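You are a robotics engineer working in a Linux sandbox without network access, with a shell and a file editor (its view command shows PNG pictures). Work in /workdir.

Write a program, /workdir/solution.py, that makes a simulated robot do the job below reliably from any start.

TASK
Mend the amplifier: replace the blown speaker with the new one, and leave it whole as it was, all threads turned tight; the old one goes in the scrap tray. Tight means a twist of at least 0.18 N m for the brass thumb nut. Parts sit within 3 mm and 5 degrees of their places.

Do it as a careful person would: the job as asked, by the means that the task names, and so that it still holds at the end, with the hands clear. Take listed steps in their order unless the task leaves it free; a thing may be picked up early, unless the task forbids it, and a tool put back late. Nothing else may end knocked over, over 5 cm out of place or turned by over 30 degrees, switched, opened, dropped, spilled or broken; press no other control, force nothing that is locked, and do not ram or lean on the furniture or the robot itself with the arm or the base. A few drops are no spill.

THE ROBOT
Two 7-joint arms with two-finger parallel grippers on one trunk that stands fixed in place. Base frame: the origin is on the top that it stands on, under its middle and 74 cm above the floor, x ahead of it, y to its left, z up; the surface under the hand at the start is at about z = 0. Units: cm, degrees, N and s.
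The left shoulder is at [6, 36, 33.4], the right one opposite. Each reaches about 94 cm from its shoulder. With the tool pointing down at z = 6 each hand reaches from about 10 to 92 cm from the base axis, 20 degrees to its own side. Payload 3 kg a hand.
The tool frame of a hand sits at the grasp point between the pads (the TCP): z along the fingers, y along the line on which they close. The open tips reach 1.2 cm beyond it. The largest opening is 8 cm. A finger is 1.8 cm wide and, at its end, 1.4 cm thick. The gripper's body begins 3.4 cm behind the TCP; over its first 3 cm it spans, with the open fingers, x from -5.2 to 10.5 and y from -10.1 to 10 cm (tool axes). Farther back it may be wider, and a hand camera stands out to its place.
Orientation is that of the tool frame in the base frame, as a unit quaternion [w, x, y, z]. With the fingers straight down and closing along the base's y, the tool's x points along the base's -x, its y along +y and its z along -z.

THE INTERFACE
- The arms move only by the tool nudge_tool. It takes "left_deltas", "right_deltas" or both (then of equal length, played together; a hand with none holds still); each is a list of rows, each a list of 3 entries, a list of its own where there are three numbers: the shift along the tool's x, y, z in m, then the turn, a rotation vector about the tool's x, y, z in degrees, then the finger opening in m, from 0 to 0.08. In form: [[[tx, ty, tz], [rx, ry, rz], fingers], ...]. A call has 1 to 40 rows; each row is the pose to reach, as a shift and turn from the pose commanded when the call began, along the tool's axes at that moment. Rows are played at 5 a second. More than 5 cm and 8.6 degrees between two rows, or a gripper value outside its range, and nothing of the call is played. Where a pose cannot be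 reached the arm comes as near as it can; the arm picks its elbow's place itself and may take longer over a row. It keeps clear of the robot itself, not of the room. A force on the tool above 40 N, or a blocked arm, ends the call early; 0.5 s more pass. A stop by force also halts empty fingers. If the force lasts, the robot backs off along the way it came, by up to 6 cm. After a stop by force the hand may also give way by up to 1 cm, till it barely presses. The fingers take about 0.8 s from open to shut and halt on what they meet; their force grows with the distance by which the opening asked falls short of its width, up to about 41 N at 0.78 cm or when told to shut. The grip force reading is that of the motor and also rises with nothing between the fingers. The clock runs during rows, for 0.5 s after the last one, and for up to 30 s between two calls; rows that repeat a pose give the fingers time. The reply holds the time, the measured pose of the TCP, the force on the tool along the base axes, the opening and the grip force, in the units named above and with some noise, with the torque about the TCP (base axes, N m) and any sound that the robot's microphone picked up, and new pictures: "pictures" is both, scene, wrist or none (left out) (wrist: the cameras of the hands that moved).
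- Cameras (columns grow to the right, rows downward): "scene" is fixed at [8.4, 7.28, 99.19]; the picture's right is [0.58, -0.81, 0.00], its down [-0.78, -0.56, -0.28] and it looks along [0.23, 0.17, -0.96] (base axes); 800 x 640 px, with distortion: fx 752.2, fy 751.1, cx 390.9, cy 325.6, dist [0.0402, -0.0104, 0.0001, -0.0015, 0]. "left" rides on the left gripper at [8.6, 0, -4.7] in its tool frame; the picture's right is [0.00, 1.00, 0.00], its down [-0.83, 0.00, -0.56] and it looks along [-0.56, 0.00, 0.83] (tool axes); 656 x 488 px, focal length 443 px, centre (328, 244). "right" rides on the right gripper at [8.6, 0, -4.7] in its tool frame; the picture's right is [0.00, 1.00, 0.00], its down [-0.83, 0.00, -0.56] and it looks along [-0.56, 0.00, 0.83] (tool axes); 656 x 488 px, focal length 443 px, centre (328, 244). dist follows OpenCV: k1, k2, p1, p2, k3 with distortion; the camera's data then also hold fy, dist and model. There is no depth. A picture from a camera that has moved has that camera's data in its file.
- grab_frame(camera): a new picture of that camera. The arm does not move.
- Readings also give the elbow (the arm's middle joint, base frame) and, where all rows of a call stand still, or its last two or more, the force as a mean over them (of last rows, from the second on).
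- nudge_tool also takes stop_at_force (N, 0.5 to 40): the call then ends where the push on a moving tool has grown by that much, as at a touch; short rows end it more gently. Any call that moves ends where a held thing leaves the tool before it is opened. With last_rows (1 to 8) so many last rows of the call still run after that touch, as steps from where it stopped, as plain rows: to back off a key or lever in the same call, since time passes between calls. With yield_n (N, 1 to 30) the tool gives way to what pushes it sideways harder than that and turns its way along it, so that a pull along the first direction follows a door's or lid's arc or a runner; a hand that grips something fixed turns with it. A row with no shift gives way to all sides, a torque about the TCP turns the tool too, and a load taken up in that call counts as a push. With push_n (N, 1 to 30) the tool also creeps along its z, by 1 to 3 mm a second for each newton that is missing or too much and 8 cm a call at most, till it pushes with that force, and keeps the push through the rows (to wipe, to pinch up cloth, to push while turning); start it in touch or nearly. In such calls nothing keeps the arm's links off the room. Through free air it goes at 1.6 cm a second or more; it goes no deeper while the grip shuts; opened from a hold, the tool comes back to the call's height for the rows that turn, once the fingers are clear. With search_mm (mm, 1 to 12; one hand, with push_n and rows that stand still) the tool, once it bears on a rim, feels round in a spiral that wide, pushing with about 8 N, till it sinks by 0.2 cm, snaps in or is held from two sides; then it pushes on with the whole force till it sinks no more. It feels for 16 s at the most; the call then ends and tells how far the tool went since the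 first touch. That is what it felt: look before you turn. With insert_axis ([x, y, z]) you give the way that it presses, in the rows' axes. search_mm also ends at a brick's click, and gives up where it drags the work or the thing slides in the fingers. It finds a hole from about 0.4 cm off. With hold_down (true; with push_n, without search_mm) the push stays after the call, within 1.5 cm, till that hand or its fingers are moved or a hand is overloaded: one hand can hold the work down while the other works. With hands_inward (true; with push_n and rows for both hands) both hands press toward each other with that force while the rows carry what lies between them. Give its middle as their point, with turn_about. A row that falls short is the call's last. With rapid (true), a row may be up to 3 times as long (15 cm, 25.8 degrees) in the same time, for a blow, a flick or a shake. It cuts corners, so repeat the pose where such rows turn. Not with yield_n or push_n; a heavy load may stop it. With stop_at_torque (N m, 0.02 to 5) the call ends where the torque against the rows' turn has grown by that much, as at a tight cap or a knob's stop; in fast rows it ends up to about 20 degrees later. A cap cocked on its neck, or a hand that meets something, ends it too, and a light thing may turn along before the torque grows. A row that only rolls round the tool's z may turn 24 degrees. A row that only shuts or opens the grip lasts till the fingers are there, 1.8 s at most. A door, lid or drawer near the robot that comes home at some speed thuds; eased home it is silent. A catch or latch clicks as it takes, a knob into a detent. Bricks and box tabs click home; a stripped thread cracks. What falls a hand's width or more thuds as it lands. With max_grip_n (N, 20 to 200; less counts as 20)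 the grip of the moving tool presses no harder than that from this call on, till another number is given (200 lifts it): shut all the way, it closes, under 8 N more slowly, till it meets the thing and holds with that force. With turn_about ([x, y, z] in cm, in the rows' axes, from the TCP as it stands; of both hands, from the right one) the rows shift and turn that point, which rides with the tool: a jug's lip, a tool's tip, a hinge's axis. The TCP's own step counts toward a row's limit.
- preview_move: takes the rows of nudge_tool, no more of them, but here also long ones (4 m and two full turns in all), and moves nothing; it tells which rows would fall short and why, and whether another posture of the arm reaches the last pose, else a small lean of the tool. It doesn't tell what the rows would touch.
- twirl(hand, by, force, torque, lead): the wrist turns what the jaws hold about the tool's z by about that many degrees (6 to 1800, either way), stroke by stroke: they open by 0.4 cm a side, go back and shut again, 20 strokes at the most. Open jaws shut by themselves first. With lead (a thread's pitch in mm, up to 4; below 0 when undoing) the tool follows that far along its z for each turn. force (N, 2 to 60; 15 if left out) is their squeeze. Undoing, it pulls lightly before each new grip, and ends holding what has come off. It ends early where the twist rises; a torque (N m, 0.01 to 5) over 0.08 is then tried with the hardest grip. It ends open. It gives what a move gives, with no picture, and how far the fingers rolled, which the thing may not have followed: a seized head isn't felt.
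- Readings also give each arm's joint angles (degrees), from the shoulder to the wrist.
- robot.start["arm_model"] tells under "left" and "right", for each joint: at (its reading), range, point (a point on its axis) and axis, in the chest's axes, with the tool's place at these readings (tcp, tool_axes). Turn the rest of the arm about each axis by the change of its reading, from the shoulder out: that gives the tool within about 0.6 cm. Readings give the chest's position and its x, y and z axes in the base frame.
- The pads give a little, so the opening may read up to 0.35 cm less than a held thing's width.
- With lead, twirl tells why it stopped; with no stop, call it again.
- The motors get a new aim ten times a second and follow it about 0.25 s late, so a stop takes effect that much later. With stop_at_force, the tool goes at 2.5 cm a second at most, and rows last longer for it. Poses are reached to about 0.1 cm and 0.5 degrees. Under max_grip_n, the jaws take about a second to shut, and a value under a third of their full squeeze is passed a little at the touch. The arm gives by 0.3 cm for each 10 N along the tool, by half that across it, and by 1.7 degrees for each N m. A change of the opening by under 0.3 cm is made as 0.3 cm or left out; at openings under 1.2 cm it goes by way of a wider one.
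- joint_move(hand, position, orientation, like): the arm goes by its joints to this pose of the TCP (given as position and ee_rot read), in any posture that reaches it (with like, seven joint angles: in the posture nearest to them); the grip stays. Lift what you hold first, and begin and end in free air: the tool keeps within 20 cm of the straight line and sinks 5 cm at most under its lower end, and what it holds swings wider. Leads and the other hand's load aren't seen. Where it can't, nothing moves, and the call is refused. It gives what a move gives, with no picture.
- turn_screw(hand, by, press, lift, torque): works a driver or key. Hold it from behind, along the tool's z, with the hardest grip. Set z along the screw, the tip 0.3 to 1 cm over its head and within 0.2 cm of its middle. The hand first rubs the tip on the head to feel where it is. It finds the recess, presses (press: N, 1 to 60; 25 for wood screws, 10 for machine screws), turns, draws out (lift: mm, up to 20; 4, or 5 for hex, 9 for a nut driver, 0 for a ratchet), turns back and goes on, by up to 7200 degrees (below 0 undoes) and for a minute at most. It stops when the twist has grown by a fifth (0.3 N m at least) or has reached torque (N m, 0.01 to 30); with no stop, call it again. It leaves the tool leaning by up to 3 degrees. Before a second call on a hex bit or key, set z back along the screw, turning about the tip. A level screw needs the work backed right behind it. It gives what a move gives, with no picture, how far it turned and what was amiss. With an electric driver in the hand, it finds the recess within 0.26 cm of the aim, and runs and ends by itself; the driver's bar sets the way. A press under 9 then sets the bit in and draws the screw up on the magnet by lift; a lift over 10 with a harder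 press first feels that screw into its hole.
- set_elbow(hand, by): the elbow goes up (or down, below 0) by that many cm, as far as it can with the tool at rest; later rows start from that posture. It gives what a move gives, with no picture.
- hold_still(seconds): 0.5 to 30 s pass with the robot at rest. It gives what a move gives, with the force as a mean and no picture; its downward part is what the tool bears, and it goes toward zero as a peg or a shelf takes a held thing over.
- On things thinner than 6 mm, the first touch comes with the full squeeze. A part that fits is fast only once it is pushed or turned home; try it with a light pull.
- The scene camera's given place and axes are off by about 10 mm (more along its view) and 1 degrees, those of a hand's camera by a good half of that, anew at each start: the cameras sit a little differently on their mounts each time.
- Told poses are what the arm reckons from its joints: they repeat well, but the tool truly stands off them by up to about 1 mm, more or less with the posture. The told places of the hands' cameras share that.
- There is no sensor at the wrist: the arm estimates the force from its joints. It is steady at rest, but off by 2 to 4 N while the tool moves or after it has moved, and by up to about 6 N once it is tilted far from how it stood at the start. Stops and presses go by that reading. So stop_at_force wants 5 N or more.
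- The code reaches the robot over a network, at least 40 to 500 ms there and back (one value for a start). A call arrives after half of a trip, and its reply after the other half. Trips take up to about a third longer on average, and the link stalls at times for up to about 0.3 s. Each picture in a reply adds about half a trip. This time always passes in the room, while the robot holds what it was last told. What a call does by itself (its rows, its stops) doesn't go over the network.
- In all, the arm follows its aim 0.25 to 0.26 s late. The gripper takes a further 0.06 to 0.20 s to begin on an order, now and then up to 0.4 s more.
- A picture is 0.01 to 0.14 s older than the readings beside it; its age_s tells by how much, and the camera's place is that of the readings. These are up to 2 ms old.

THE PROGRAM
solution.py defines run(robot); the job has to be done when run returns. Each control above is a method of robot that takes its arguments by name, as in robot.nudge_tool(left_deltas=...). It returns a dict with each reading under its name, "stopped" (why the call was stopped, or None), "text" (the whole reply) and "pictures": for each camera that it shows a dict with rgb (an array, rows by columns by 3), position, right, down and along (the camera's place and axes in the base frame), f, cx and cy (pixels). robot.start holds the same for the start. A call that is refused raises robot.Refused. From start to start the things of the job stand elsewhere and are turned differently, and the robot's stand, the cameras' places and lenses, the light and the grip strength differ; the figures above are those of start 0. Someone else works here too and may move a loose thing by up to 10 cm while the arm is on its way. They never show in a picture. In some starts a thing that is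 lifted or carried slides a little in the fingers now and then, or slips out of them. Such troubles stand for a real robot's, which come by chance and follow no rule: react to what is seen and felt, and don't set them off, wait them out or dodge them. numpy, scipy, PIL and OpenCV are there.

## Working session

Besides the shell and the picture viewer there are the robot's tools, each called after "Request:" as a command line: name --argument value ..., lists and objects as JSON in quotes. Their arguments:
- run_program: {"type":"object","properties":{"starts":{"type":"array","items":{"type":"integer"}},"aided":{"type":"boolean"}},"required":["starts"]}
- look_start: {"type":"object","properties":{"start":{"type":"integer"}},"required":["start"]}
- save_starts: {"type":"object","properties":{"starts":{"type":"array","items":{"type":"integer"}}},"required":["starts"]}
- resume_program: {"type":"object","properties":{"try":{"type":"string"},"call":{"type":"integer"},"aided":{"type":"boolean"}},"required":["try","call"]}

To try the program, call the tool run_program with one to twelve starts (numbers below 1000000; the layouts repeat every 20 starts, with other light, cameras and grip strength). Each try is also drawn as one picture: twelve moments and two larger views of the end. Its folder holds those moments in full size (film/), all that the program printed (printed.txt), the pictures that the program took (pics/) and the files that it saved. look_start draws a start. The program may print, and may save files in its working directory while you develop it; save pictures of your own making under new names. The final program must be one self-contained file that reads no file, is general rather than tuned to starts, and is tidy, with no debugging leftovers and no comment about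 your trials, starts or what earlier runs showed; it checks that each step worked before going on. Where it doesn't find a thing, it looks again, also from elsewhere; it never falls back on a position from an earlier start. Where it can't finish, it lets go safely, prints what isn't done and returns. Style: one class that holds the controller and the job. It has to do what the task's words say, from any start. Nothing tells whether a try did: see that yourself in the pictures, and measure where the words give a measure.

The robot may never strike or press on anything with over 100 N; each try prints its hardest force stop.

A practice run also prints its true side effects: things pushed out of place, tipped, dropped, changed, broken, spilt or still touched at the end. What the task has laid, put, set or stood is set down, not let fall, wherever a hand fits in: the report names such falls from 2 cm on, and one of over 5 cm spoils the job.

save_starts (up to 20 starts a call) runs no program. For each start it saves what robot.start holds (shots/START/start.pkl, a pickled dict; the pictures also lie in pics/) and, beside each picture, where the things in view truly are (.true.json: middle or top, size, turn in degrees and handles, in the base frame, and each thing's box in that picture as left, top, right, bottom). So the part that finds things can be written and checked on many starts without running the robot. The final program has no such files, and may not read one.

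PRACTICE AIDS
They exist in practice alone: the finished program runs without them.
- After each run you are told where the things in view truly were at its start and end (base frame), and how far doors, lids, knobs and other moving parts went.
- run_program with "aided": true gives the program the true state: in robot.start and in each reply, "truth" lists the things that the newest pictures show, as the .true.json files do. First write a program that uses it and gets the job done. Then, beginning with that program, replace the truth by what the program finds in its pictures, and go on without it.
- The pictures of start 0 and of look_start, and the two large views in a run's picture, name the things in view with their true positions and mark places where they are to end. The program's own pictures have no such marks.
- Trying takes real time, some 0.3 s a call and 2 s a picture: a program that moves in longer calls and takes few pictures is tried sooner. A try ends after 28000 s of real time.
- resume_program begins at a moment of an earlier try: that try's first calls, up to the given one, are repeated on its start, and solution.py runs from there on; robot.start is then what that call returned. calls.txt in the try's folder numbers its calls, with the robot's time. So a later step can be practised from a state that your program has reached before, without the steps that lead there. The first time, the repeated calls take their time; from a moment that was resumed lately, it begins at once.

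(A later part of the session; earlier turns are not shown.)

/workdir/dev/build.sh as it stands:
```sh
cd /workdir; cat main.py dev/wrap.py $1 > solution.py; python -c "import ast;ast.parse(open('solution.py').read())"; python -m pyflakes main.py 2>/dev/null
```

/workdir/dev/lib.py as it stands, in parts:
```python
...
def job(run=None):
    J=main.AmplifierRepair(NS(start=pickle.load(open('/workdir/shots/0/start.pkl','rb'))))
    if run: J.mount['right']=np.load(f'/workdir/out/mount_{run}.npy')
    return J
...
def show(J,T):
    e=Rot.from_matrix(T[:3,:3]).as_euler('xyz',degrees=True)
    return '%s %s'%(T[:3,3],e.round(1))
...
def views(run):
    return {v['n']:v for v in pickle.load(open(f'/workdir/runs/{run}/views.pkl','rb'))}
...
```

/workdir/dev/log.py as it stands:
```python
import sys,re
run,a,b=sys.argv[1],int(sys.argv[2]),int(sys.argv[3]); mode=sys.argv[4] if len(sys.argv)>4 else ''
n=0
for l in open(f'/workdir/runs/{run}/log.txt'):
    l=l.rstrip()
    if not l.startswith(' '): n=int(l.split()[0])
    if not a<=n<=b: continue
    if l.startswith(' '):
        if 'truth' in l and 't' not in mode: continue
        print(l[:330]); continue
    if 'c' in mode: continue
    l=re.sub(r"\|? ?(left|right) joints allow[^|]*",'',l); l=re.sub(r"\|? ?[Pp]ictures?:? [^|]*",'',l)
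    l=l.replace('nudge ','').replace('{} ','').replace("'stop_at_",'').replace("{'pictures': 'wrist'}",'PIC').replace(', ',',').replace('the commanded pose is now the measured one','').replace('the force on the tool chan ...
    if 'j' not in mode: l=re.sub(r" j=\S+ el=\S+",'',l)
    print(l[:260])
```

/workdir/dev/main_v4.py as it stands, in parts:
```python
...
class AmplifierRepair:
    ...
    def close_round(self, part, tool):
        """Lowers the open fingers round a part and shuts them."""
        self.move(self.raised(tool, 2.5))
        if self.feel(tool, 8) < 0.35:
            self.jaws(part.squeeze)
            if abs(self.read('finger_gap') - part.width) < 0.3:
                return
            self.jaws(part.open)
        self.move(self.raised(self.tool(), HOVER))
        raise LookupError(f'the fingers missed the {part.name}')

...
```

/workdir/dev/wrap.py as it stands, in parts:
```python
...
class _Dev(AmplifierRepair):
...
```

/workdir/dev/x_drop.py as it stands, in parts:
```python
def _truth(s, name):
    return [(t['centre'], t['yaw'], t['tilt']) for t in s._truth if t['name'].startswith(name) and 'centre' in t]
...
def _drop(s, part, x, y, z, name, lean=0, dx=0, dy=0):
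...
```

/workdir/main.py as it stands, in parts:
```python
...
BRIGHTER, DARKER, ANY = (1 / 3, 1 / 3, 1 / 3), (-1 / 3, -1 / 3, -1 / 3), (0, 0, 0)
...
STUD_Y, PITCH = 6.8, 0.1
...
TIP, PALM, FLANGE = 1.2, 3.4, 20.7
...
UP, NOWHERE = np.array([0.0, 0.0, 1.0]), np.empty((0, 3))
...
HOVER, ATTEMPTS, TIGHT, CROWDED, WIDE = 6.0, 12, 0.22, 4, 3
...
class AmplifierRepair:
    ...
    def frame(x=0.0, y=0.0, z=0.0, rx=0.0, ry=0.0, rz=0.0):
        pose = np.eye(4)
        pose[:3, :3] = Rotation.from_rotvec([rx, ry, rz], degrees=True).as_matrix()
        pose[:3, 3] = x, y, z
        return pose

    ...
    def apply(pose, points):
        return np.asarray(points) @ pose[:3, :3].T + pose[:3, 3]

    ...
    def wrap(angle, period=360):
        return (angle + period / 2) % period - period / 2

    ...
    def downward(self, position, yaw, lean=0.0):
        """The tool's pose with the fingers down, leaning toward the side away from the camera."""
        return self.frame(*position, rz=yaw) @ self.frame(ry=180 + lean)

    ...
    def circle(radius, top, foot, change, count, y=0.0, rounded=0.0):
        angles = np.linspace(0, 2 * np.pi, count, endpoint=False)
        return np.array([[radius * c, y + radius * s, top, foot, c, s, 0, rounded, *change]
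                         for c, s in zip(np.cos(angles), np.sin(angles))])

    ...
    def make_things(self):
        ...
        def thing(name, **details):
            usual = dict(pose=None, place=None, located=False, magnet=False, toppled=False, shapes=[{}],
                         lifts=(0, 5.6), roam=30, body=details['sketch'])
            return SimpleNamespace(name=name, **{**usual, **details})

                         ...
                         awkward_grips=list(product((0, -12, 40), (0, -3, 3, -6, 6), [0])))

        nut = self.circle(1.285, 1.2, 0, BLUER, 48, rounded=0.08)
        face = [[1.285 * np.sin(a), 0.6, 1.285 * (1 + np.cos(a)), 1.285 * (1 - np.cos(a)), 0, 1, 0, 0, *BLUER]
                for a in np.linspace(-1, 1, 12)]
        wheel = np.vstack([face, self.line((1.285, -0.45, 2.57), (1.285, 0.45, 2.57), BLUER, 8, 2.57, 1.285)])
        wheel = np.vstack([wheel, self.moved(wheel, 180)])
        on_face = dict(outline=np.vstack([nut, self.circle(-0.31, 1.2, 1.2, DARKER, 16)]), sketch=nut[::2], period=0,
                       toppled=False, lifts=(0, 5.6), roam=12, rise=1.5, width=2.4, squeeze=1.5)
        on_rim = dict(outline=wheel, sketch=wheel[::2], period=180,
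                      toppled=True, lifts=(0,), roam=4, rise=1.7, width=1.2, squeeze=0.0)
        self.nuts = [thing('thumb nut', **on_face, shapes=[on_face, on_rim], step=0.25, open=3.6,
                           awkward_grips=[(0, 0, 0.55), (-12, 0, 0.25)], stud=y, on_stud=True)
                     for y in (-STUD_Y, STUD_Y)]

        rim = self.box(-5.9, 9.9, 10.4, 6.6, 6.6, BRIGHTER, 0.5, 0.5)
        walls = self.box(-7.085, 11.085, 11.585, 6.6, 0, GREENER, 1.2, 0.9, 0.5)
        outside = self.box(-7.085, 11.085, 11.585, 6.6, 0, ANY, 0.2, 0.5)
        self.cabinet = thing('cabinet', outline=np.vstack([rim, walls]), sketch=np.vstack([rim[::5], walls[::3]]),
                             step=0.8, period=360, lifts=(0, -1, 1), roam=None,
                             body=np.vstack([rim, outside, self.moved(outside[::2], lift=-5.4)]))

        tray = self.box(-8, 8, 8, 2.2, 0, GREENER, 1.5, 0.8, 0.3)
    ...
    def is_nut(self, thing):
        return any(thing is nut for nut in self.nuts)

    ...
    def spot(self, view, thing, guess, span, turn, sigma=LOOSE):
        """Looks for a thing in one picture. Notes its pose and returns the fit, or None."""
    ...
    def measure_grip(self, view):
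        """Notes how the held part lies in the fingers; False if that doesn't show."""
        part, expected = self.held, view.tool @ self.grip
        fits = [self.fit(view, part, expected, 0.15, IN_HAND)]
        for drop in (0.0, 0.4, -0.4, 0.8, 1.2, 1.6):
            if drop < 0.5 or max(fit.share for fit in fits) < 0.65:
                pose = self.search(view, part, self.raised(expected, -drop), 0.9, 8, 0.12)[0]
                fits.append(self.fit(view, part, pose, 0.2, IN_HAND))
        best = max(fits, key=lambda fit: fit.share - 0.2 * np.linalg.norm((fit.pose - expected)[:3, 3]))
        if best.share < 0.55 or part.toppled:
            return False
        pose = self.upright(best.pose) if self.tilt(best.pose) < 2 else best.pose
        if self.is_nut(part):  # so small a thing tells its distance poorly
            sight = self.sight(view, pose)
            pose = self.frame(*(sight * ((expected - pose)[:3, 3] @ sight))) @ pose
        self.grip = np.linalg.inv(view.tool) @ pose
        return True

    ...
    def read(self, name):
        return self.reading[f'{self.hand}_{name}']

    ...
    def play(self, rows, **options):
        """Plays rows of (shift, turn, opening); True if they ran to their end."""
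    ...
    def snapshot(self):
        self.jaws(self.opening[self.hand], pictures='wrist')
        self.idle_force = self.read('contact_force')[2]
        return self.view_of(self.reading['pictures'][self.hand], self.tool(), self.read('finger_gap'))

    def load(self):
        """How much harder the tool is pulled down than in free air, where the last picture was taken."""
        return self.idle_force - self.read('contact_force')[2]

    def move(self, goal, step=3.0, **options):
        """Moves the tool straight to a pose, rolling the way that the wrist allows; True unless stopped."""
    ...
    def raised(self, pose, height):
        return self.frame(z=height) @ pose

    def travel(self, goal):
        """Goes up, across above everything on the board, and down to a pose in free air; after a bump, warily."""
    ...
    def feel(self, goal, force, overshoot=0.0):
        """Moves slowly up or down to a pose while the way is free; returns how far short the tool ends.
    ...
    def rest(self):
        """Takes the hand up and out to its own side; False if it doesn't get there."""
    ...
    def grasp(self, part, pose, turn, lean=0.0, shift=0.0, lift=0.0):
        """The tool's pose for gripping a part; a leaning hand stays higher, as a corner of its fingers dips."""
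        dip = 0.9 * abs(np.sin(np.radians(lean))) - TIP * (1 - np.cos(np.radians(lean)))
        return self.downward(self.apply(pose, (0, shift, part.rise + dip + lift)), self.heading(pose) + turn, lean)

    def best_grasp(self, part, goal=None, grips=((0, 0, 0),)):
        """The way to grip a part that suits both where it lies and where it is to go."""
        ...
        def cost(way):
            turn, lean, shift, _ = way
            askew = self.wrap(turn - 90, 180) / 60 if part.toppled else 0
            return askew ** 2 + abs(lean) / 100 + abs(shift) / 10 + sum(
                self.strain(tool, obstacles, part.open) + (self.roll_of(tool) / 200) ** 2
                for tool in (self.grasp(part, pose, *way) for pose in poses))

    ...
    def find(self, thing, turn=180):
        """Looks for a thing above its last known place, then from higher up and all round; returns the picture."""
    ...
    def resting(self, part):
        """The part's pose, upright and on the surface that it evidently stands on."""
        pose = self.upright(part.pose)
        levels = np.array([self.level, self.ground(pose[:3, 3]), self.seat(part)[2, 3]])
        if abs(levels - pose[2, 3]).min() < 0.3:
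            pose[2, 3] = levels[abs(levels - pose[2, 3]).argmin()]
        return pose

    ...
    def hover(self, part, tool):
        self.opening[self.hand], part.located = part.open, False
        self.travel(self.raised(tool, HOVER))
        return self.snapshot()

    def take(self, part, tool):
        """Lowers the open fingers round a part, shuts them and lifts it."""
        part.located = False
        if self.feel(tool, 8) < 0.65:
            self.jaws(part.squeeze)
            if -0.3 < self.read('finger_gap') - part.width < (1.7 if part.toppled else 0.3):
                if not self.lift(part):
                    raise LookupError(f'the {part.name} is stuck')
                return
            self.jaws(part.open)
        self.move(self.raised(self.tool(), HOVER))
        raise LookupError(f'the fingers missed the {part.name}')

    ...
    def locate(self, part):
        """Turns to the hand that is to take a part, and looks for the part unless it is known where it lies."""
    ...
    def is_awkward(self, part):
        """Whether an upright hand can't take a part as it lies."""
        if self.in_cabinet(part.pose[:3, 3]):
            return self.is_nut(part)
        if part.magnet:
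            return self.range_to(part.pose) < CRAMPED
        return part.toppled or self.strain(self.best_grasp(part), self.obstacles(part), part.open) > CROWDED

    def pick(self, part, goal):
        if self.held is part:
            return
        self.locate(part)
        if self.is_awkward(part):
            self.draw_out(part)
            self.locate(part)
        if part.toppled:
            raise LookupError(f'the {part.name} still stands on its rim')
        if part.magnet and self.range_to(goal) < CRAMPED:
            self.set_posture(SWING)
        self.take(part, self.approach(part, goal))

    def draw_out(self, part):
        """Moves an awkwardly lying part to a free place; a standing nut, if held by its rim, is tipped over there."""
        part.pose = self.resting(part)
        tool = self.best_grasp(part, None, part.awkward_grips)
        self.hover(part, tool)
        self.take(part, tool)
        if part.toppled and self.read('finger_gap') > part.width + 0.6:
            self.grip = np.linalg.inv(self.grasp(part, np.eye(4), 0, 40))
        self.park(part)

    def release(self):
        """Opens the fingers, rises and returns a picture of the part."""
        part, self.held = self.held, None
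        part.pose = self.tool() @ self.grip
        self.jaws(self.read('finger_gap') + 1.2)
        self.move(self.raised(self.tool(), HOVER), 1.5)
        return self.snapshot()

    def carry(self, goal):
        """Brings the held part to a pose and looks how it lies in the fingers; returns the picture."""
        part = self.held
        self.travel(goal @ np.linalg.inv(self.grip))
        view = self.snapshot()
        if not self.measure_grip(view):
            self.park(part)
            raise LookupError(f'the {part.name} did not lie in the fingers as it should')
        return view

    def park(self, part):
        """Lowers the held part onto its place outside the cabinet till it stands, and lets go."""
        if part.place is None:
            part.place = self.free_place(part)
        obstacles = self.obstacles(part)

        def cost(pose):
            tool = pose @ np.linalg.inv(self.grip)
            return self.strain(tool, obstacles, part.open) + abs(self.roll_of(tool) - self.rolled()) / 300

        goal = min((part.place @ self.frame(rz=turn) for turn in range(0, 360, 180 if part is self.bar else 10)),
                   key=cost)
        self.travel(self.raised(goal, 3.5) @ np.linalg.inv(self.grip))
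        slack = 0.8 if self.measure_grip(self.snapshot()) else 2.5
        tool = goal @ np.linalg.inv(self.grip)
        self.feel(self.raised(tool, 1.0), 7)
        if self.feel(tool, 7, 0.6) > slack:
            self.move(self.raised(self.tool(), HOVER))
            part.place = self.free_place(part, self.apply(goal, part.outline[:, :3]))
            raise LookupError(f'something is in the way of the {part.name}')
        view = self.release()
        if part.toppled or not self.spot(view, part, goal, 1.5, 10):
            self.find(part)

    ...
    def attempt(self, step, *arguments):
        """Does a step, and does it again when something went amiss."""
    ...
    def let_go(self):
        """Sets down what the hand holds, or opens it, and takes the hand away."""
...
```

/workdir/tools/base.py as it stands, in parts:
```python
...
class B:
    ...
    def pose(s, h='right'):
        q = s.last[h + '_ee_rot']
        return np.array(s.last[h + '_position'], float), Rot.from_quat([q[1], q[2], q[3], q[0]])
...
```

Request:
run_program --starts '[2,21]' --aided true

```text
start 2: the program ran to its end; ended at 404 s after 201 calls; force stops 0; side effects: none; picture: runs/022_start2/film.png
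truly, at the start (base frame, cm): new speaker middle [33.7, 50.0, 3.4], turned -79.0 degrees; clamp bar middle [30.0, 19.0, 7.6], turned -90.0 degrees; brass thumb nut middle [30.0, 25.8, 8.6], turned -90.0 degrees; brass thumb nut middle [30.0, 12.2, 8.6], turned -90.0 degrees; blown speaker middle [30.4, 19.0, 4.6], turned -90.0 degrees; scrap tray top [37.0, -3.2, 1.3], turned -90.0 degrees; speaker change leaflet middle [60.4, 19.5, 13.3], turned -90.0 degrees; blue pedal lead middle [31.4, 65.3, 0.4]; scrap tray middle [37.0, -3.2, 2.0], turned -90.0 degrees; blue patch plug middle [20.5, 63.2, 0.7], turned -90.0 degrees; red pedal lead middle [31.4, 73.7, 0.4]; practice amplifier cabinet middle [32.6, 19.0, 4.9], turned -90.0 degrees; amplifier work board middle [32.0, 19.0, 0.5], turned -90.0 degrees; drum pad set volume knob middle [81.1, -7.0, 8.4], turned to 0.0 degrees (shut 0.0, open 270.0)
truly, at the end (base frame, cm): new speaker middle [33.7, 50.0, 3.4], turned -79.0 degrees; clamp bar middle [30.0, 19.0, 7.6], turned -90.0 degrees; brass thumb nut middle [30.0, 25.8, 8.6], turned -90.0 degrees; brass thumb nut middle [27.8, 5.2, 1.5], turned 102.0 degrees; blown speaker middle [30.4, 19.0, 4.6], turned -90.0 degrees; scrap tray top [37.0, -3.1, 1.3], turned -90.0 degrees; blue pedal lead middle [31.4, 65.3, 0.4]; yellow pedal lead middle [31.4, -27.3, 0.4]; red pedal lead middle [31.4, 73.7, 0.4]; yellow patch plug middle [20.5, -25.2, 0.7], turned -90.0 degrees; scrap tray middle [37.0, -3.1, 2.0], turned -90.0 degrees
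truly, parts that move: drum pad set volume knob turns from 0 (shut) to 270 (open) degrees: 0 at the start, 0 to 0 on the way, 0 at the end
drop 28 5.0 12.5 call 89
   landed [([30.0, 25.8, 8.6], -90.0, 0), ([27.8, 5.2, 1.5], 102.0, 0)]
at call 97 put_aside: The fingers missed the thumb nut.
at call 106 put_aside: The fingers missed the thumb nut.
at call 115 put_aside: The fingers missed the thumb nut.
at call 124 put_aside: The fingers missed the thumb nut.
at call 133 put_aside: The fingers missed the thumb nut.
at call 142 put_aside: The fingers missed the thumb nut.
at call 151 put_aside: The fingers missed the thumb nut.
at call 160 put_aside: The fingers missed the thumb nut.
at call 169 put_aside: The fingers missed the thumb nut.
at call 178 put_aside: The fingers missed the thumb nut.
at call 187 put_aside: The fingers missed the thumb nut.
at call 196 put_aside: The fingers missed the thumb nut.
a step failed again and again
cpu 22

start 21: the program ran to its end; ended at 507 s after 240 calls; force stops 1, the hardest at 40 N; side effects: none; picture: runs/022_start21/film.png
truly, at the start (base frame, cm): new speaker middle [26.7, 39.3, 3.4], turned 155.0 degrees; clamp bar middle [30.0, 19.0, 7.6], turned -90.0 degrees; brass thumb nut middle [30.0, 25.8, 8.6], turned -90.0 degrees; brass thumb nut middle [30.0, 12.2, 8.6], turned -90.0 degrees; blown speaker middle [30.4, 19.0, 4.6], turned -90.0 degrees; scrap tray top [37.0, -3.2, 1.3], turned -90.0 degrees; speaker change leaflet middle [60.9, 12.7, 13.3], turned -88.0 degrees; drum pad set volume knob middle [81.1, -7.0, 8.4], turned to 0.0 degrees (shut 0.0, open 270.0); drum pad set power switch middle [80.6, -22.0, 9.0], turned to -0.0 degrees (shut 0.0, open 36.0); blue pedal lead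 middle [31.4, 65.3, 0.4]; drum pad set middle [93.0, -3.0, 4.8], turned -90.0 degrees; snare pad middle [95.0, 12.0, 8.5], slid to -0.0 (shut 0.0, open 0.3); scrap tray middle [37.0, -3.2, 2.0], turned -90.0 degrees; tom pad middle [98.5, -4.5, 8.5], slid to -0.0 (shut 0.0, open 0.3); red pedal lead middle [31.4, 73.7, 0.4]
truly, at the end (base frame, cm): new speaker middle [26.7, 39.3, 3.4], turned 155.0 degrees; clamp bar middle [30.0, 19.0, 7.6], turned -90.0 degrees; brass thumb nut middle [30.0, 25.8, 8.6], turned -90.0 degrees; brass thumb nut middle [26.9, 3.8, 1.5], turned -67.0 degrees; blown speaker middle [30.4, 19.0, 4.6], turned -90.0 degrees; scrap tray top [37.0, -3.2, 1.3], turned -90.0 degrees; red pedal lead middle [31.4, 73.7, 0.4]; blue pedal lead middle [31.4, 65.3, 0.4]; yellow pedal lead middle [31.4, -27.3, 0.4]; green pedal lead middle [31.4, -35.7, 0.4]; red patch plug middle [20.5, 71.6, 0.7], turned -90.0 degrees; blue patch plug middle [20.5, 67.4, 0.7], turned -90.0 degrees; yellow patch plug middle [20.5, -25.2, 0.7], turned -90.0 degrees; scrap tray middle [37.0, -3.2, 2.0], turned -90.0 degrees; red patch plug middle [20.5, 75.8, 0.7], turned -90.0 degrees; blue patch plug middle [20.5, 63.2, 0.7], turned -90.0 degrees
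truly, parts that move: drum pad set volume knob turns from 0 (shut) to 270 (open) degrees: 0 at the start, 0 to 0 on the way, 0 at the end; drum pad set power switch turns from 0 (shut) to 36 (open) degrees: -0 at the start, -0 to -0 on the way, -0 at the end; snare pad slides from 0 (shut) to 3 (open) mm: -0 at the start, -0 to -0 on the way, -0 at the end; tom pad slides from 0 (shut) to 3 (open) mm: -0 at the start, -0 to -0 on the way, -0 at the end
drop 28 5.0 12.5 call 85
   landed [([30.0, 25.8, 8.6], -90.0, 0), ([23.9, 6.1, 1.5], -172.0, 0)]
   back 118 [([30.0, 25.8, 8.6], -90.0, 0), ([26.1, -4.1, 1.5], -67.0, 0)]
drop 26 6.9 12.5 call 128
   landed [([30.0, 25.8, 8.6], -90.0, 0), ([26.9, 3.8, 1.5], -67.0, 0)]
at call 136 put_aside: The fingers missed the thumb nut.
at call 145 put_aside: The fingers missed the thumb nut.
at call 154 put_aside: The fingers missed the thumb nut.
at call 163 put_aside: The fingers missed the thumb nut.
at call 172 put_aside: The fingers missed the thumb nut.
at call 181 put_aside: The fingers missed the thumb nut.
at call 190 put_aside: The fingers missed the thumb nut.
at call 199 put_aside: The fingers missed the thumb nut.
at call 208 put_aside: The fingers missed the thumb nut.
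at call 217 put_aside: The fingers missed the thumb nut.
at call 226 put_aside: The fingers missed the thumb nut.
at call 235 put_aside: The fingers missed the thumb nut.
a step failed again and again
cpu 23
```

```bash
cd /workdir && python dev/log.py 022_start2 89 98 j; python dev/log.py 022_start21 86 96 j | grep -v spot;  python dev/log.py 022_start21 128 137 j | grep -v spot; python - <<'EOF'
import sys; sys.path.insert(0,'dev')
from lib import *
for r,ns in (('022_start2',(94,)),('022_start21',(90,133))):
    V=views(r); J=job()
    for n in V:
        if min(abs(n-k) for k in ns)<=1: print(r,n,show(J,V[n]['tool']@J.frame(ry=180)))
EOF
```

```text
89 t=204.5 r n=3 p=[28.02,5.08,12.42] F=[0.2,0.1,-0.6] M=[0.02,-0.05,0.0] gap=3.66 g=0.0 j=[8,14,50,143,-22,30,-93] el=[18,-28,63]| heard: thud
   # STEP put_aside 89
90 t=206.4 r n=6 p=[23.48,5.0,26.23] F=[0.2,-0.8,0.7] M=[0.05,-0.09,0.0] gap=3.66 g=0.0 j=[20,-25,56,151,-21,36,-89] el=[-5,-33,64]
91 t=207.3 r n=1 PIC p=[23.53,5.0,26.19] F=[-0.1,-0.9,0.8] M=[0.04,-0.1,0.0] gap=3.66 g=0.0 j=[20,-25,56,151,-21,36,-89] el=[-5,-33,64]
   # spot thumb nut True [27.86  5.07  1.14][0. 0. 0.] ['0.94/64']
92 t=212.0 r n=18 p=[27.84,5.04,12.17] F=[0.0,1.5,0.2] M=[-0.29,0.03,0.05] gap=3.66 g=0.0 j=[8,12,49,150,-13,12,-22] el=[17,-28,63]
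93 t=214.4 r n=9 {force': 12} p=[27.91,5.11,8.78] F=[0.0,0.8,1.7] M=[-0.23,0.0,0.08] gap=3.66 g=0.1 j=[21,18,34,149,-24,7,-14] el=[20,-26,61]
94 t=215.3 r n=1 PIC p=[27.93,5.1,8.79] F=[0.1,0.9,1.7] M=[-0.24,0.0,0.07] gap=3.66 g=0.1 j=[21,18,34,149,-24,7,-14] el=[20,-26,61]
95 t=218.8 r n=16 {force': 8} p=[27.88,5.06,4.45] F=[-0.3,1.6,0.9] M=[-0.22,-0.07,-0.07] gap=3.66 g=0.6 j=[35,24,18,147,-31,1,-8] el=[21,-22,59]| stopped in row 13 (right hand): the force on the tool changed by as much as was asked; the commanded pose now lies
96 t=220.0 r n=5 {force': 8} p=[27.88,5.07,4.46] F=[-1.1,1.0,1.6] M=[-0.17,-0.08,-0.08] gap=3.63 g=0.0 j=[34,24,19,147,-31,1,-8] el=[21,-22,59]| stopped in row 2 (right hand): the force on the tool changed by as much as was asked; the commanded pose now lies o
97 t=221.3 r n=3 p=[27.9,5.01,10.47] F=[-0.4,0.5,-0.7] M=[-0.04,0.02,-0.05] gap=3.66 g=0.0 j=[14,15,42,150,-20,9,-17] el=[18,-27,62]
   # TROUBLE LookupError('the fingers missed the thumb nut')
   # STEP put_aside 97
98 t=222.1 r n=1 p=[27.82,5.0,12.09] F=[1.1,0.8,-0.4] M=[-0.08,0.17,-0.07] gap=3.66 g=0.0 j=[8,13,49,151,-14,11,-21] el=[17,-28,63]
86 t=206.3 r n=5 p=[23.53,4.95,26.15] F=[-1.7,1.1,0.2] M=[0.07,-0.18,0.06] gap=3.58 g=0.1 j=[14,-30,62,152,-12,34,-95] el=[-8,-32,63]
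87 t=207.3 r n=1 PIC p=[23.58,4.95,26.19] F=[-2.0,1.7,0.5] M=[0.08,-0.22,0.03] gap=3.58 g=0.1 j=[14,-30,62,151,-12,34,-96] el=[-8,-32,63]
88 t=212.4 r n=19 p=[23.93,6.15,12.21] F=[2.1,-0.5,-0.1] M=[0.04,0.21,0.12] gap=3.58 g=0.0 j=[-50,-14,125,149,50,16,-51] el=[3,-22,63]
89 t=215.1 r n=9 {force': 12} p=[23.68,6.02,8.74] F=[1.2,0.0,-0.4] M=[0.29,0.07,0.12] gap=3.58 g=0.1 j=[-60,-20,137,146,66,15,-64] el=[3,-19,61]
90 t=216.1 r n=1 PIC p=[23.68,6.01,8.75] F=[1.2,-0.3,-0.2] M=[0.34,0.07,0.11] gap=3.58 g=0.1 j=[-60,-20,137,146,66,15,-64] el=[3,-19,61]
91 t=220.1 r n=15 {force': 8} p=[23.75,6.08,2.94] F=[0.2,1.1,-0.2] M=[0.07,-0.04,0.13] gap=3.58 g=0.1 j=[-62,-34,141,139,89,19,-80] el=[0,-13,56]
92 t=221.3 r n=1 p=[23.77,6.07,2.95] F=[0.8,1.4,-0.7] M=[0.07,-0.07,0.13] gap=2.32 g=27.5 j=[-62,-34,141,140,89,19,-80] el=[0,-13,56]
93 t=223.5 r n=7 {force': 14} p=[23.75,6.13,5.72] F=[0.5,-0.9,-0.9] M=[0.12,0.04,0.03] gap=2.32 g=27.3 j=[-59,-29,136,142,80,19,-74] el=[0,-16,58]
94 t=224.9 r n=3 p=[23.81,6.09,12.5] F=[1.1,0.2,-1.4] M=[0.11,-0.04,0.07] gap=2.32 g=27.6 j=[-44,-16,118,149,54,18,-54] el=[2,-22,63]
95 t=228.3 r n=13 p=[26.16,-4.13,12.43] F=[1.2,0.4,-0.8] M=[0.1,0.14,-0.09] gap=2.32 g=27.7 j=[-58,3,113,156,14,34,-137] el=[12,-30,65]
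96 t=232.2 r n=15 {force': 12} p=[26.1,-4.04,6.47] F=[0.8,2.3,0.3] M=[-0.11,-0.04,0.0] gap=2.32 g=28.0 j=[-67,-18,129,152,50,33,-164] el=[6,-20,62]
128 t=292.8 r n=3 p=[26.12,6.9,12.5] F=[-0.3,-0.4,-0.1] M=[0.14,-0.08,0.09] gap=3.56 g=0.0 j=[5,18,57,141,-29,32,-95] el=[20,-28,62]
   # STEP put_aside 128
129 t=294.6 r n=5 p=[21.48,6.84,26.27] F=[-0.9,-0.3,0.4] M=[0.13,-0.09,0.14] gap=3.56 g=0.1 j=[15,-26,63,148,-17,38,-89] el=[-6,-32,63]
130 t=295.7 r n=1 PIC p=[21.48,6.86,26.23] F=[-1.4,-0.4,0.9] M=[0.16,-0.13,0.14] gap=3.56 g=0.1 j=[15,-26,64,148,-17,38,-89] el=[-6,-32,63]
131 t=300.5 r n=18 p=[26.9,3.78,12.24] F=[0.9,0.4,2.0] M=[-0.1,0.01,0.2] gap=3.56 g=0.1 j=[0,11,57,154,-14,10,-21] el=[17,-29,64]
132 t=303.2 r n=9 {force': 12} p=[26.96,3.77,8.78] F=[2.3,0.8,0.7] M=[-0.02,0.07,0.06] gap=3.56 g=0.0 j=[17,17,37,152,-26,6,-12] el=[19,-27,62]
133 t=304.2 r n=1 PIC p=[26.96,3.75,8.78] F=[2.3,0.8,0.7] M=[-0.04,0.07,0.07] gap=3.56 g=0.0 j=[17,17,37,152,-26,6,-12] el=[19,-27,62]
134 t=307.7 r n=15 {force': 8} p=[26.99,3.71,4.45] F=[1.6,-0.8,3.4] M=[0.09,0.23,0.03] gap=3.56 g=0.0 j=[35,23,17,149,-34,-1,-5] el=[21,-23,59]| stopped in row 13 (right hand): the force on the tool changed by as much as was asked; the commanded pose now lies 
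135 t=308.9 r n=5 {force': 8} p=[27.01,3.71,4.45] F=[1.8,-0.8,3.1] M=[0.13,0.19,0.18] gap=3.55 g=0.0 j=[35,23,17,149,-34,-1,-5] el=[21,-23,59]| stopped in row 2 (right hand): the force on the tool changed by as much as was asked; the commanded pose now lies on
136 t=310.2 r n=2 p=[27.0,3.71,10.5] F=[1.5,0.0,0.2] M=[0.06,-0.01,-0.13] gap=3.56 g=0.1 j=[10,14,45,153,-22,8,-15] el=[18,-28,63]
   # TROUBLE LookupError('the fingers missed the thumb nut')
   # STEP put_aside 136
137 t=311.2 r n=1 p=[27.03,3.79,12.18] F=[2.3,-0.2,-1.0] M=[-0.04,0.15,-0.02] gap=3.56 g=0.1 j=[1,11,55,153,-16,10,-20] el=[17,-29,64]
022_start2 94 [27.93  5.1   8.79] [ -0.3 -12.   89.9]
022_start21 90 [23.68  6.01  8.75] [ -0.  -12.   80.3]
022_start21 133 [26.96  3.75  8.78] [  0.3 -11.8  89.9]
```

```bash
cd /workdir && cat > dev/x_drag.py <<'EOF'

def _nut(s):
    s.snapshot()
    return [(t['centre'], t['tilt']) for t in s.reading['truth'] if t['name'].startswith('brass') and t['centre'][2] < 5]
def _mend(s):
    st = _pk.load(open('/workdir/shots/2/start.pkl', 'rb'))
    s.robot.start = dict(s.robot.start, arm_model=st['arm_model']); s.robot.start['chest position'] = st['chest position']
    s.cabinet.pose = s.frame(30, 19, 0.9)
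    s.opening['right'] = 0.0
    for lean, push, off in ((0, 4, 0), (0, 8, 0), (0, 4, 0.6), (-12, 4, 0)):
        p = _nut(s); print('before', p)
        x, y, _ = p[0][0]
        tool = s.downward((x - 0.5, y - off, 0.9 + 1.2 + 1.2), 90, lean)
        s.travel(s.raised(tool, 3))
        s.feel(s.raised(tool, 0.8), 8)
        print('short', s.feel(tool, 5, 0.4))
        d = s.tool()[:3, :3].T @ (-1.5, -0.7, 0)
        s.play([(d * k / 8, (0, 0, 0), 0.0) for k in range(9)], push_n=push)
        print(s.read('position'), s.read('contact_force'))
        s.move(s.raised(s.tool(), 6))
    print('end', _nut(s))
_Dev.mend = _mend
EOF
sh dev/build.sh dev/x_drag.py
```

```text
(no output)
```

Request:
resume_program --try "022_start2" --call 91 --aided true

```text
start 2: the program ran to its end; ended at 268 s after 33 calls; force stops 2, the hardest at 40 N; side effects: none; picture: runs/023_start2/film.png
truly, at the start (base frame, cm): new speaker middle [33.7, 50.0, 3.4], turned -79.0 degrees; clamp bar middle [30.0, 19.0, 7.6], turned -90.0 degrees; brass thumb nut middle [30.0, 25.8, 8.6], turned -90.0 degrees; brass thumb nut middle [30.0, 12.2, 8.6], turned -90.0 degrees; blown speaker middle [30.4, 19.0, 4.6], turned -90.0 degrees; scrap tray top [37.0, -3.2, 1.3], turned -90.0 degrees; speaker change leaflet middle [60.4, 19.5, 13.3], turned -90.0 degrees; blue pedal lead middle [31.4, 65.3, 0.4]; scrap tray middle [37.0, -3.2, 2.0], turned -90.0 degrees; blue patch plug middle [20.5, 63.2, 0.7], turned -90.0 degrees; red pedal lead middle [31.4, 73.7, 0.4]; practice amplifier cabinet middle [32.6, 19.0, 4.9], turned -90.0 degrees; amplifier work board middle [32.0, 19.0, 0.5], turned -90.0 degrees; drum pad set volume knob middle [81.1, -7.0, 8.4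], turned to 0.0 degrees (shut 0.0, open 270.0)
truly, at the end (base frame, cm): new speaker middle [33.7, 50.0, 3.4], turned -79.0 degrees; clamp bar middle [30.0, 19.0, 7.6], turned -90.0 degrees; brass thumb nut middle [30.0, 25.8, 8.6], turned -90.0 degrees; brass thumb nut middle [25.1, 4.0, 1.5], turned 101.0 degrees; blown speaker middle [30.4, 19.0, 4.6], turned -90.0 degrees; scrap tray middle [37.0, -3.2, 2.0], turned -90.0 degrees; practice amplifier cabinet middle [32.6, 19.0, 4.9], turned -90.0 degrees; amplifier work board middle [32.0, 19.0, 0.5], turned -90.0 degrees; yellow patch plug middle [20.5, -25.2, 0.7], turned -90.0 degrees; blue pedal lead middle [31.4, 65.3, 0.4]; speaker change leaflet middle [60.4, 19.5, 13.3], turned -90.0 degrees; red pedal lead middle [31.4, 73.7, 0.4]
truly, parts that move: drum pad set volume knob turns from 0 (shut) to 270 (open) degrees: 0 at the start, 0 to 0 on the way, 0 at the end
before [([27.8, 5.2, 1.5], 0)]
short -0.009999999999999787
[25.81, 4.55, 3.29] [1.6, 0.2, 4.1]
before [([26.7, 4.7, 1.5], 0)]
short 0.020000000000000018
[25.06, 4.17, 3.29] [8.7, 1.9, 8.7]
before [([25.7, 4.3, 1.5], 0)]
short 0.0
[25.11, 3.65, 3.33] [0.2, 0.8, 0.9]
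before [([25.7, 4.2, 1.5], 0)]
short 0.1900000000000004
[24.19, 3.73, 3.46] [-1.0, 0.0, 2.4]
end [([25.1, 4.0, 1.5], 0)]
cpu 0
```

```bash
cd /workdir && python - <<'EOF'
s=open('main.py').read()
def rep(a,b,n=1):
    global s
    assert s.count(a)==n,(a,s.count(a))
    s=s.replace(a,b)
rep("""                       toppled=False, lifts=(0, 5.6), roam=12, rise=1.5, width=2.4, squeeze=1.5)
        on_rim = dict(outline=wheel, sketch=wheel[::2], period=180,
                      toppled=True, lifts=(0,), roam=4, rise=1.7, width=1.2, squeeze=0.0)
        self.nuts = [thing('thumb nut', **on_face, shapes=[on_face, on_rim], step=0.25, open=3.6,
                           awkward_grips=[(0, 0, 0.55), (-12, 0, 0.25)], stud=y, on_stud=True)
                     for y in (-STUD_Y, STUD_Y)]
""","""                       toppled=False, lifts=(0, 5.6), roam=12)
        on_rim = dict(outline=wheel, sketch=wheel[::2], period=180, toppled=True, lifts=(0,), roam=4)
        self.nuts = [thing('thumb nut', **on_face, shapes=[on_face, on_rim], step=0.25, rise=1.5, width=2.4, open=3.6,
                           squeeze=1.5, awkward_grips=[(0, 0, 0.55), (-12, 0, 0.25)], stud=y, on_stud=True)
                     for y in (-STUD_Y, STUD_Y)]
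""")
rep("        if best.share < 0.55 or part.toppled:\n","        if best.share < 0.55:\n")
rep("""            turn, lean, shift, _ = way
            askew = self.wrap(turn - 90, 180) / 60 if part.toppled else 0
            return askew ** 2 + abs(lean) / 100 + abs(shift) / 10 + sum(""","""            _, lean, shift, _ = way
            return abs(lean) / 100 + abs(shift) / 10 + sum(""")
rep("""            if -0.3 < self.read('finger_gap') - part.width < (1.7 if part.toppled else 0.3):""","""            if abs(self.read('finger_gap') - part.width) < 0.3:""")
rep("""        self.locate(part)
        if self.is_awkward(part):
            self.draw_out(part)
            self.locate(part)
        if part.toppled:
            raise LookupError(f'the {part.name} still stands on its rim')
        if part.magnet and""","""        self.locate(part)
        if self.is_awkward(part):
            self.draw_out(part)
            self.locate(part)
        if part.magnet and""")
a=s.index("    def draw_out(self, part):"); b=s.index("    def release(self):")
s=s[:a]+'''    def draw_out(self, part):
        """Moves an awkwardly lying part to a free place."""
        part.pose = self.resting(part)
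        tool = self.best_grasp(part, None, part.awkward_grips)
        if part.toppled or self.is_nut(part) and self.strain(tool, self.obstacles(part), part.open) > CROWDED:
            self.drag(part)
            raise LookupError(f'the {part.name} lay where the fingers could not take it')
        self.hover(part, tool)
        self.take(part, tool)
        self.park(part)

    def way_out(self, nut, obstacles):
        """The shift that gives a nut most room; one that stands on its rim has to go along its axis."""
        def cost(shift):
            path = nut.pose[:3, 3] + np.outer((0.25, 0.5, 0.75, 1), shift)
            gaps = np.linalg.norm(path[:, None, :2] - obstacles[:, :2], axis=-1).min(1)
            askew = abs(shift @ nut.pose[:3, 0]) / np.linalg.norm(shift) if nut.toppled else 0
            strain = min(self.strain(self.grasp(nut, self.frame(*path[-1]), turn, *grip), obstacles, nut.open)
                         for turn in range(0, 360, 30) for grip in nut.awkward_grips)
            return 40 * np.maximum(0, 1.3 - gaps).sum() + 20 * askew + strain + np.linalg.norm(
                path[-1] - nut.place[:3, 3]) / 3

        return min(np.vstack([self.circle(length, 0, 0, ANY, 16)[:, :3] for length in (2, 3.5)]), key=cost)

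    def drag(self, nut):
        """Presses the shut fingertips on a nut and drags it aside, which tips it over if it stands on its rim."""
        obstacles = self.obstacles(nut)
        shift = self.frame(*self.way_out(nut, obstacles))
        top = self.apply(nut.pose, (nut.outline[:, 2].max() + TIP) * UP)
        tool = min((self.downward(top + offset, yaw) for yaw in range(0, 360, 15)
                    for offset in (0 * UP, *self.circle(0.4 if nut.toppled else 0.8, 0, 0, ANY, 8)[:, :3])),
                   key=lambda tool: self.strain(tool, obstacles) + self.strain(shift @ tool, obstacles))
        self.opening[self.hand], nut.located = 0.0, False
        self.travel(self.raised(tool, 1.0))
        if self.feel(tool, 5, 0.4) < 0.5:
            self.move(shift @ self.tool(), 0.25, push_n=6)
        self.move(self.raised(self.tool(), HOVER))

'''+s[b:]
rep("""        view = self.release()
        if part.toppled or not self.spot(view, part, goal, 1.5, 10):
            self.find(part)""","""        if not self.spot(self.release(), part, goal, 1.5, 10):
            self.find(part)""")
open('main.py','w').write(s)
EOF
awk 'length>120{print FILENAME": "FNR}' main.py
sed -i 's/^_DROPS.*/_DROPS = [(28, 5.0, 12.5, "brass"), (26, 6.9, 12.5, "brass"), (22.6, 20, 12.5, "brass"), (29.2, 0, 12.5, "brass"), (31, 6.0, 12.5, "brass"), (27, 10.5, 12.5, "brass")]/' dev/x_drop.py
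sh dev/build.sh dev/x_drop.py
```

```text
(no output)
```

Request:
run_program --starts '[2,21]' --aided true

```text
start 2: the program ran to its end; ended at 602 s after 267 calls; force stops 0; side effects: none; picture: runs/024_start2/film.png
truly, at the start (base frame, cm): new speaker middle [33.7, 50.0, 3.4], turned -79.0 degrees; clamp bar middle [30.0, 19.0, 7.6], turned -90.0 degrees; brass thumb nut middle [30.0, 25.8, 8.6], turned -90.0 degrees; brass thumb nut middle [30.0, 12.2, 8.6], turned -90.0 degrees; blown speaker middle [30.4, 19.0, 4.6], turned -90.0 degrees; scrap tray top [37.0, -3.2, 1.3], turned -90.0 degrees; speaker change leaflet middle [60.4, 19.5, 13.3], turned -90.0 degrees; blue pedal lead middle [31.4, 65.3, 0.4]; scrap tray middle [37.0, -3.2, 2.0], turned -90.0 degrees; blue patch plug middle [20.5, 63.2, 0.7], turned -90.0 degrees; red pedal lead middle [31.4, 73.7, 0.4]; practice amplifier cabinet middle [32.6, 19.0, 4.9], turned -90.0 degrees; amplifier work board middle [32.0, 19.0, 0.5], turned -90.0 degrees; drum pad set volume knob middle [81.1, -7.0, 8.4], turned to 0.0 degrees (shut 0.0, open 270.0)
truly, at the end (base frame, cm): new speaker middle [33.7, 50.0, 3.4], turned -79.0 degrees; clamp bar middle [30.0, 18.9, 7.6], turned -90.0 degrees; brass thumb nut middle [30.0, 25.7, 8.6], turned -90.0 degrees; brass thumb nut middle [29.1, 0.0, 3.7], turned 83.0 degrees; blown speaker middle [30.4, 18.9, 4.6], turned -90.0 degrees; scrap tray top [37.0, -3.2, 1.3], turned -90.0 degrees; blue pedal lead middle [31.4, 65.3, 0.4]; yellow pedal lead middle [31.4, -27.3, 0.4]; red pedal lead middle [31.4, 73.7, 0.4]; green pedal lead middle [31.4, -35.7, 0.4]; yellow patch plug middle [20.5, -25.2, 0.7], turned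 -90.0 degrees; scrap tray middle [37.0, -3.2, 2.0], turned -90.0 degrees
truly, parts that move: drum pad set volume knob turns from 0 (shut) to 270 (open) degrees: 0 at the start, 0 to 0 on the way, 0 at the end
drop 28 5.0 12.5 call 91
   landed [([30.0, 25.7, 8.6], -90.0, 0), ([27.2, 5.1, 1.5], 57.0, 180)]
at call 98 put_aside: The thumb nut lay where the fingers could not take it.
   back 132 [([30.0, 25.7, 8.6], -90.0, 0), ([26.0, -4.0, 1.5], -3.0, 180)]
drop 26 6.9 12.5 call 142
   landed [([30.0, 25.7, 8.6], -90.0, 0), ([25.7, 3.2, 1.5], -3.0, 180)]
at call 149 put_aside: The thumb nut lay where the fingers could not take it.
   back 167 [([30.0, 25.7, 8.6], -90.0, 0), ([26.0, -4.0, 1.5], 88.0, 180)]
drop 22.6 20 12.5 call 177
   landed [([30.0, 25.7, 8.6], -90.0, 0), ([18.7, 20.1, 1.5], 88.0, 180)]
at call 190 put_aside: The thumb nut lay where the fingers could not take it.
at call 198 put_aside: The thumb nut lay where the fingers could not take it.
   back 232 [([30.0, 25.7, 8.6], -90.0, 0), ([26.0, -4.1, 1.5], 84.0, 180)]
drop 29.2 0 12.5 call 242
   landed [([30.0, 25.7, 8.6], -90.0, 0), ([29.1, 0.0, 3.7], 83.0, 180)]
at call 252 put_aside: The thumb nut is not where it was.
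at call 264 put_aside: the thumb nut was not found
cpu 59

start 21: the program ran to its end; ended at 637 s after 271 calls; force stops 2, the hardest at 40 N; side effects: none; picture: runs/024_start21/film.png
truly, at the start (base frame, cm): new speaker middle [26.7, 39.3, 3.4], turned 155.0 degrees; clamp bar middle [30.0, 19.0, 7.6], turned -90.0 degrees; brass thumb nut middle [30.0, 25.8, 8.6], turned -90.0 degrees; brass thumb nut middle [30.0, 12.2, 8.6], turned -90.0 degrees; blown speaker middle [30.4, 19.0, 4.6], turned -90.0 degrees; scrap tray top [37.0, -3.2, 1.3], turned -90.0 degrees; speaker change leaflet middle [60.9, 12.7, 13.3], turned -88.0 degrees; drum pad set volume knob middle [81.1, -7.0, 8.4], turned to 0.0 degrees (shut 0.0, open 270.0); drum pad set power switch middle [80.6, -22.0, 9.0], turned to -0.0 degrees (shut 0.0, open 36.0); blue pedal lead middle [31.4, 65.3, 0.4]; drum pad set middle [93.0, -3.0, 4.8], turned -90.0 degrees; snare pad middle [95.0, 12.0, 8.5], slid to -0.0 (shut 0.0, open 0.3); scrap tray middle [37.0, -3.2, 2.0], turned -90.0 degrees; tom pad middle [98.5, -4.5, 8.5], slid to -0.0 (shut 0.0, open 0.3); red pedal lead middle [31.4, 73.7, 0.4]
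truly, at the end (base frame, cm): new speaker middle [26.7, 39.3, 3.4], turned 155.0 degrees; clamp bar middle [30.0, 18.9, 7.6], turned -90.0 degrees; brass thumb nut middle [30.0, 25.7, 8.6], turned -90.0 degrees; brass thumb nut middle [29.3, 0.2, 3.7], turned -28.0 degrees; blown speaker middle [30.4, 18.9, 4.6], turned -90.0 degrees; scrap tray top [37.0, -3.2, 1.3], turned -90.0 degrees; red pedal lead middle [31.4, 73.7, 0.4]; blue pedal lead middle [31.4, 65.3, 0.4]; yellow pedal lead middle [31.4, -27.3, 0.4]; green pedal lead middle [31.4, -35.7, 0.4]; red patch plug middle [20.5, 71.6, 0.7], turned -90.0 degrees; blue patch plug middle [20.5, 67.4, 0.7], turned -90.0 degrees; yellow patch plug middle [20.5, -25.2, 0.7], turned -90.0 degrees; scrap tray middle [37.0, -3.2, 2.0], turned -90.0 degrees; red patch plug middle [20.5, 75.8, 0.7], turned -90.0 degrees; blue patch plug middle [20.5, 63.2, 0.7], turned -90.0 degrees
truly, parts that move: drum pad set volume knob turns from 0 (shut) to 270 (open) degrees: 0 at the start, 0 to 0 on the way, 0 at the end; drum pad set power switch turns from 0 (shut) to 36 (open) degrees: -0 at the start, -0 to -0 on the way, -0 at the end; snare pad slides from 0 (shut) to 3 (open) mm: -0 at the start, -0 to -0 on the way, -0 at the end; tom pad slides from 0 (shut) to 3 (open) mm: -0 at the start, -0 to -0 on the way, -0 at the end
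drop 28 5.0 12.5 call 89
   landed [([30.0, 25.8, 8.6], -90.0, 0), ([23.8, 6.0, 1.5], 99.0, 0)]
at call 96 put_aside: The thumb nut lay where the fingers could not take it.
   back 130 [([30.0, 25.7, 8.6], -90.0, 0), ([26.1, -4.0, 1.5], -170.0, 0)]
drop 26 6.9 12.5 call 140
   landed [([30.0, 25.7, 8.6], -90.0, 0), ([26.0, 3.1, 1.5], -168.0, 0)]
at call 147 put_aside: The thumb nut lay where the fingers could not take it.
   back 181 [([30.0, 25.7, 8.6], -90.0, 0), ([26.1, -4.0, 1.5], -22.0, 0)]
drop 22.6 20 12.5 call 191
   landed [([30.0, 25.7, 8.6], -90.0, 0), ([19.4, 20.0, 2.1], -91.0, 90)]
at call 204 put_aside: The thumb nut lay where the fingers could not take it.
at call 212 put_aside: The thumb nut lay where the fingers could not take it.
   back 246 [([30.0, 25.7, 8.6], -90.0, 0), ([26.1, -4.1, 1.5], -31.0, 0)]
drop 29.2 0 12.5 call 256
   landed [([30.0, 25.7, 8.6], -90.0, 0), ([29.3, 0.2, 3.7], -28.0, 0)]
at call 268 put_aside: the thumb nut was not found
cpu 43
```

```bash
cd /workdir && cat > dev/x_drop2.py <<'EOF'

def _mend(s):
    s.attempt(s.survey); s.attempt(s.plan_places)
    nut = s.nuts[0]
    s.attempt(s.take_off_nut, nut)
    k = int(round(s.new.pose[1, 3]))
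    a = {50: (33, 0), 39: (27, 10.5), 44: (32.5, 12), 45: (27.5, 14), 47: (29, 10)}.get(k, (27.5, 23))
    try:
        _drop(s, nut, *a, 12.5, 'brass')
        s.attempt(s.put_aside, nut)
        print('   back', s.robot.n, _truth(s, 'brass'))
    except RuntimeError as e: print(e); s.let_go()
    s.rest()
_Dev.mend = _mend
EOF
sh dev/build.sh "dev/x_drop.py dev/x_drop2.py"
```

```text
(no output)
```

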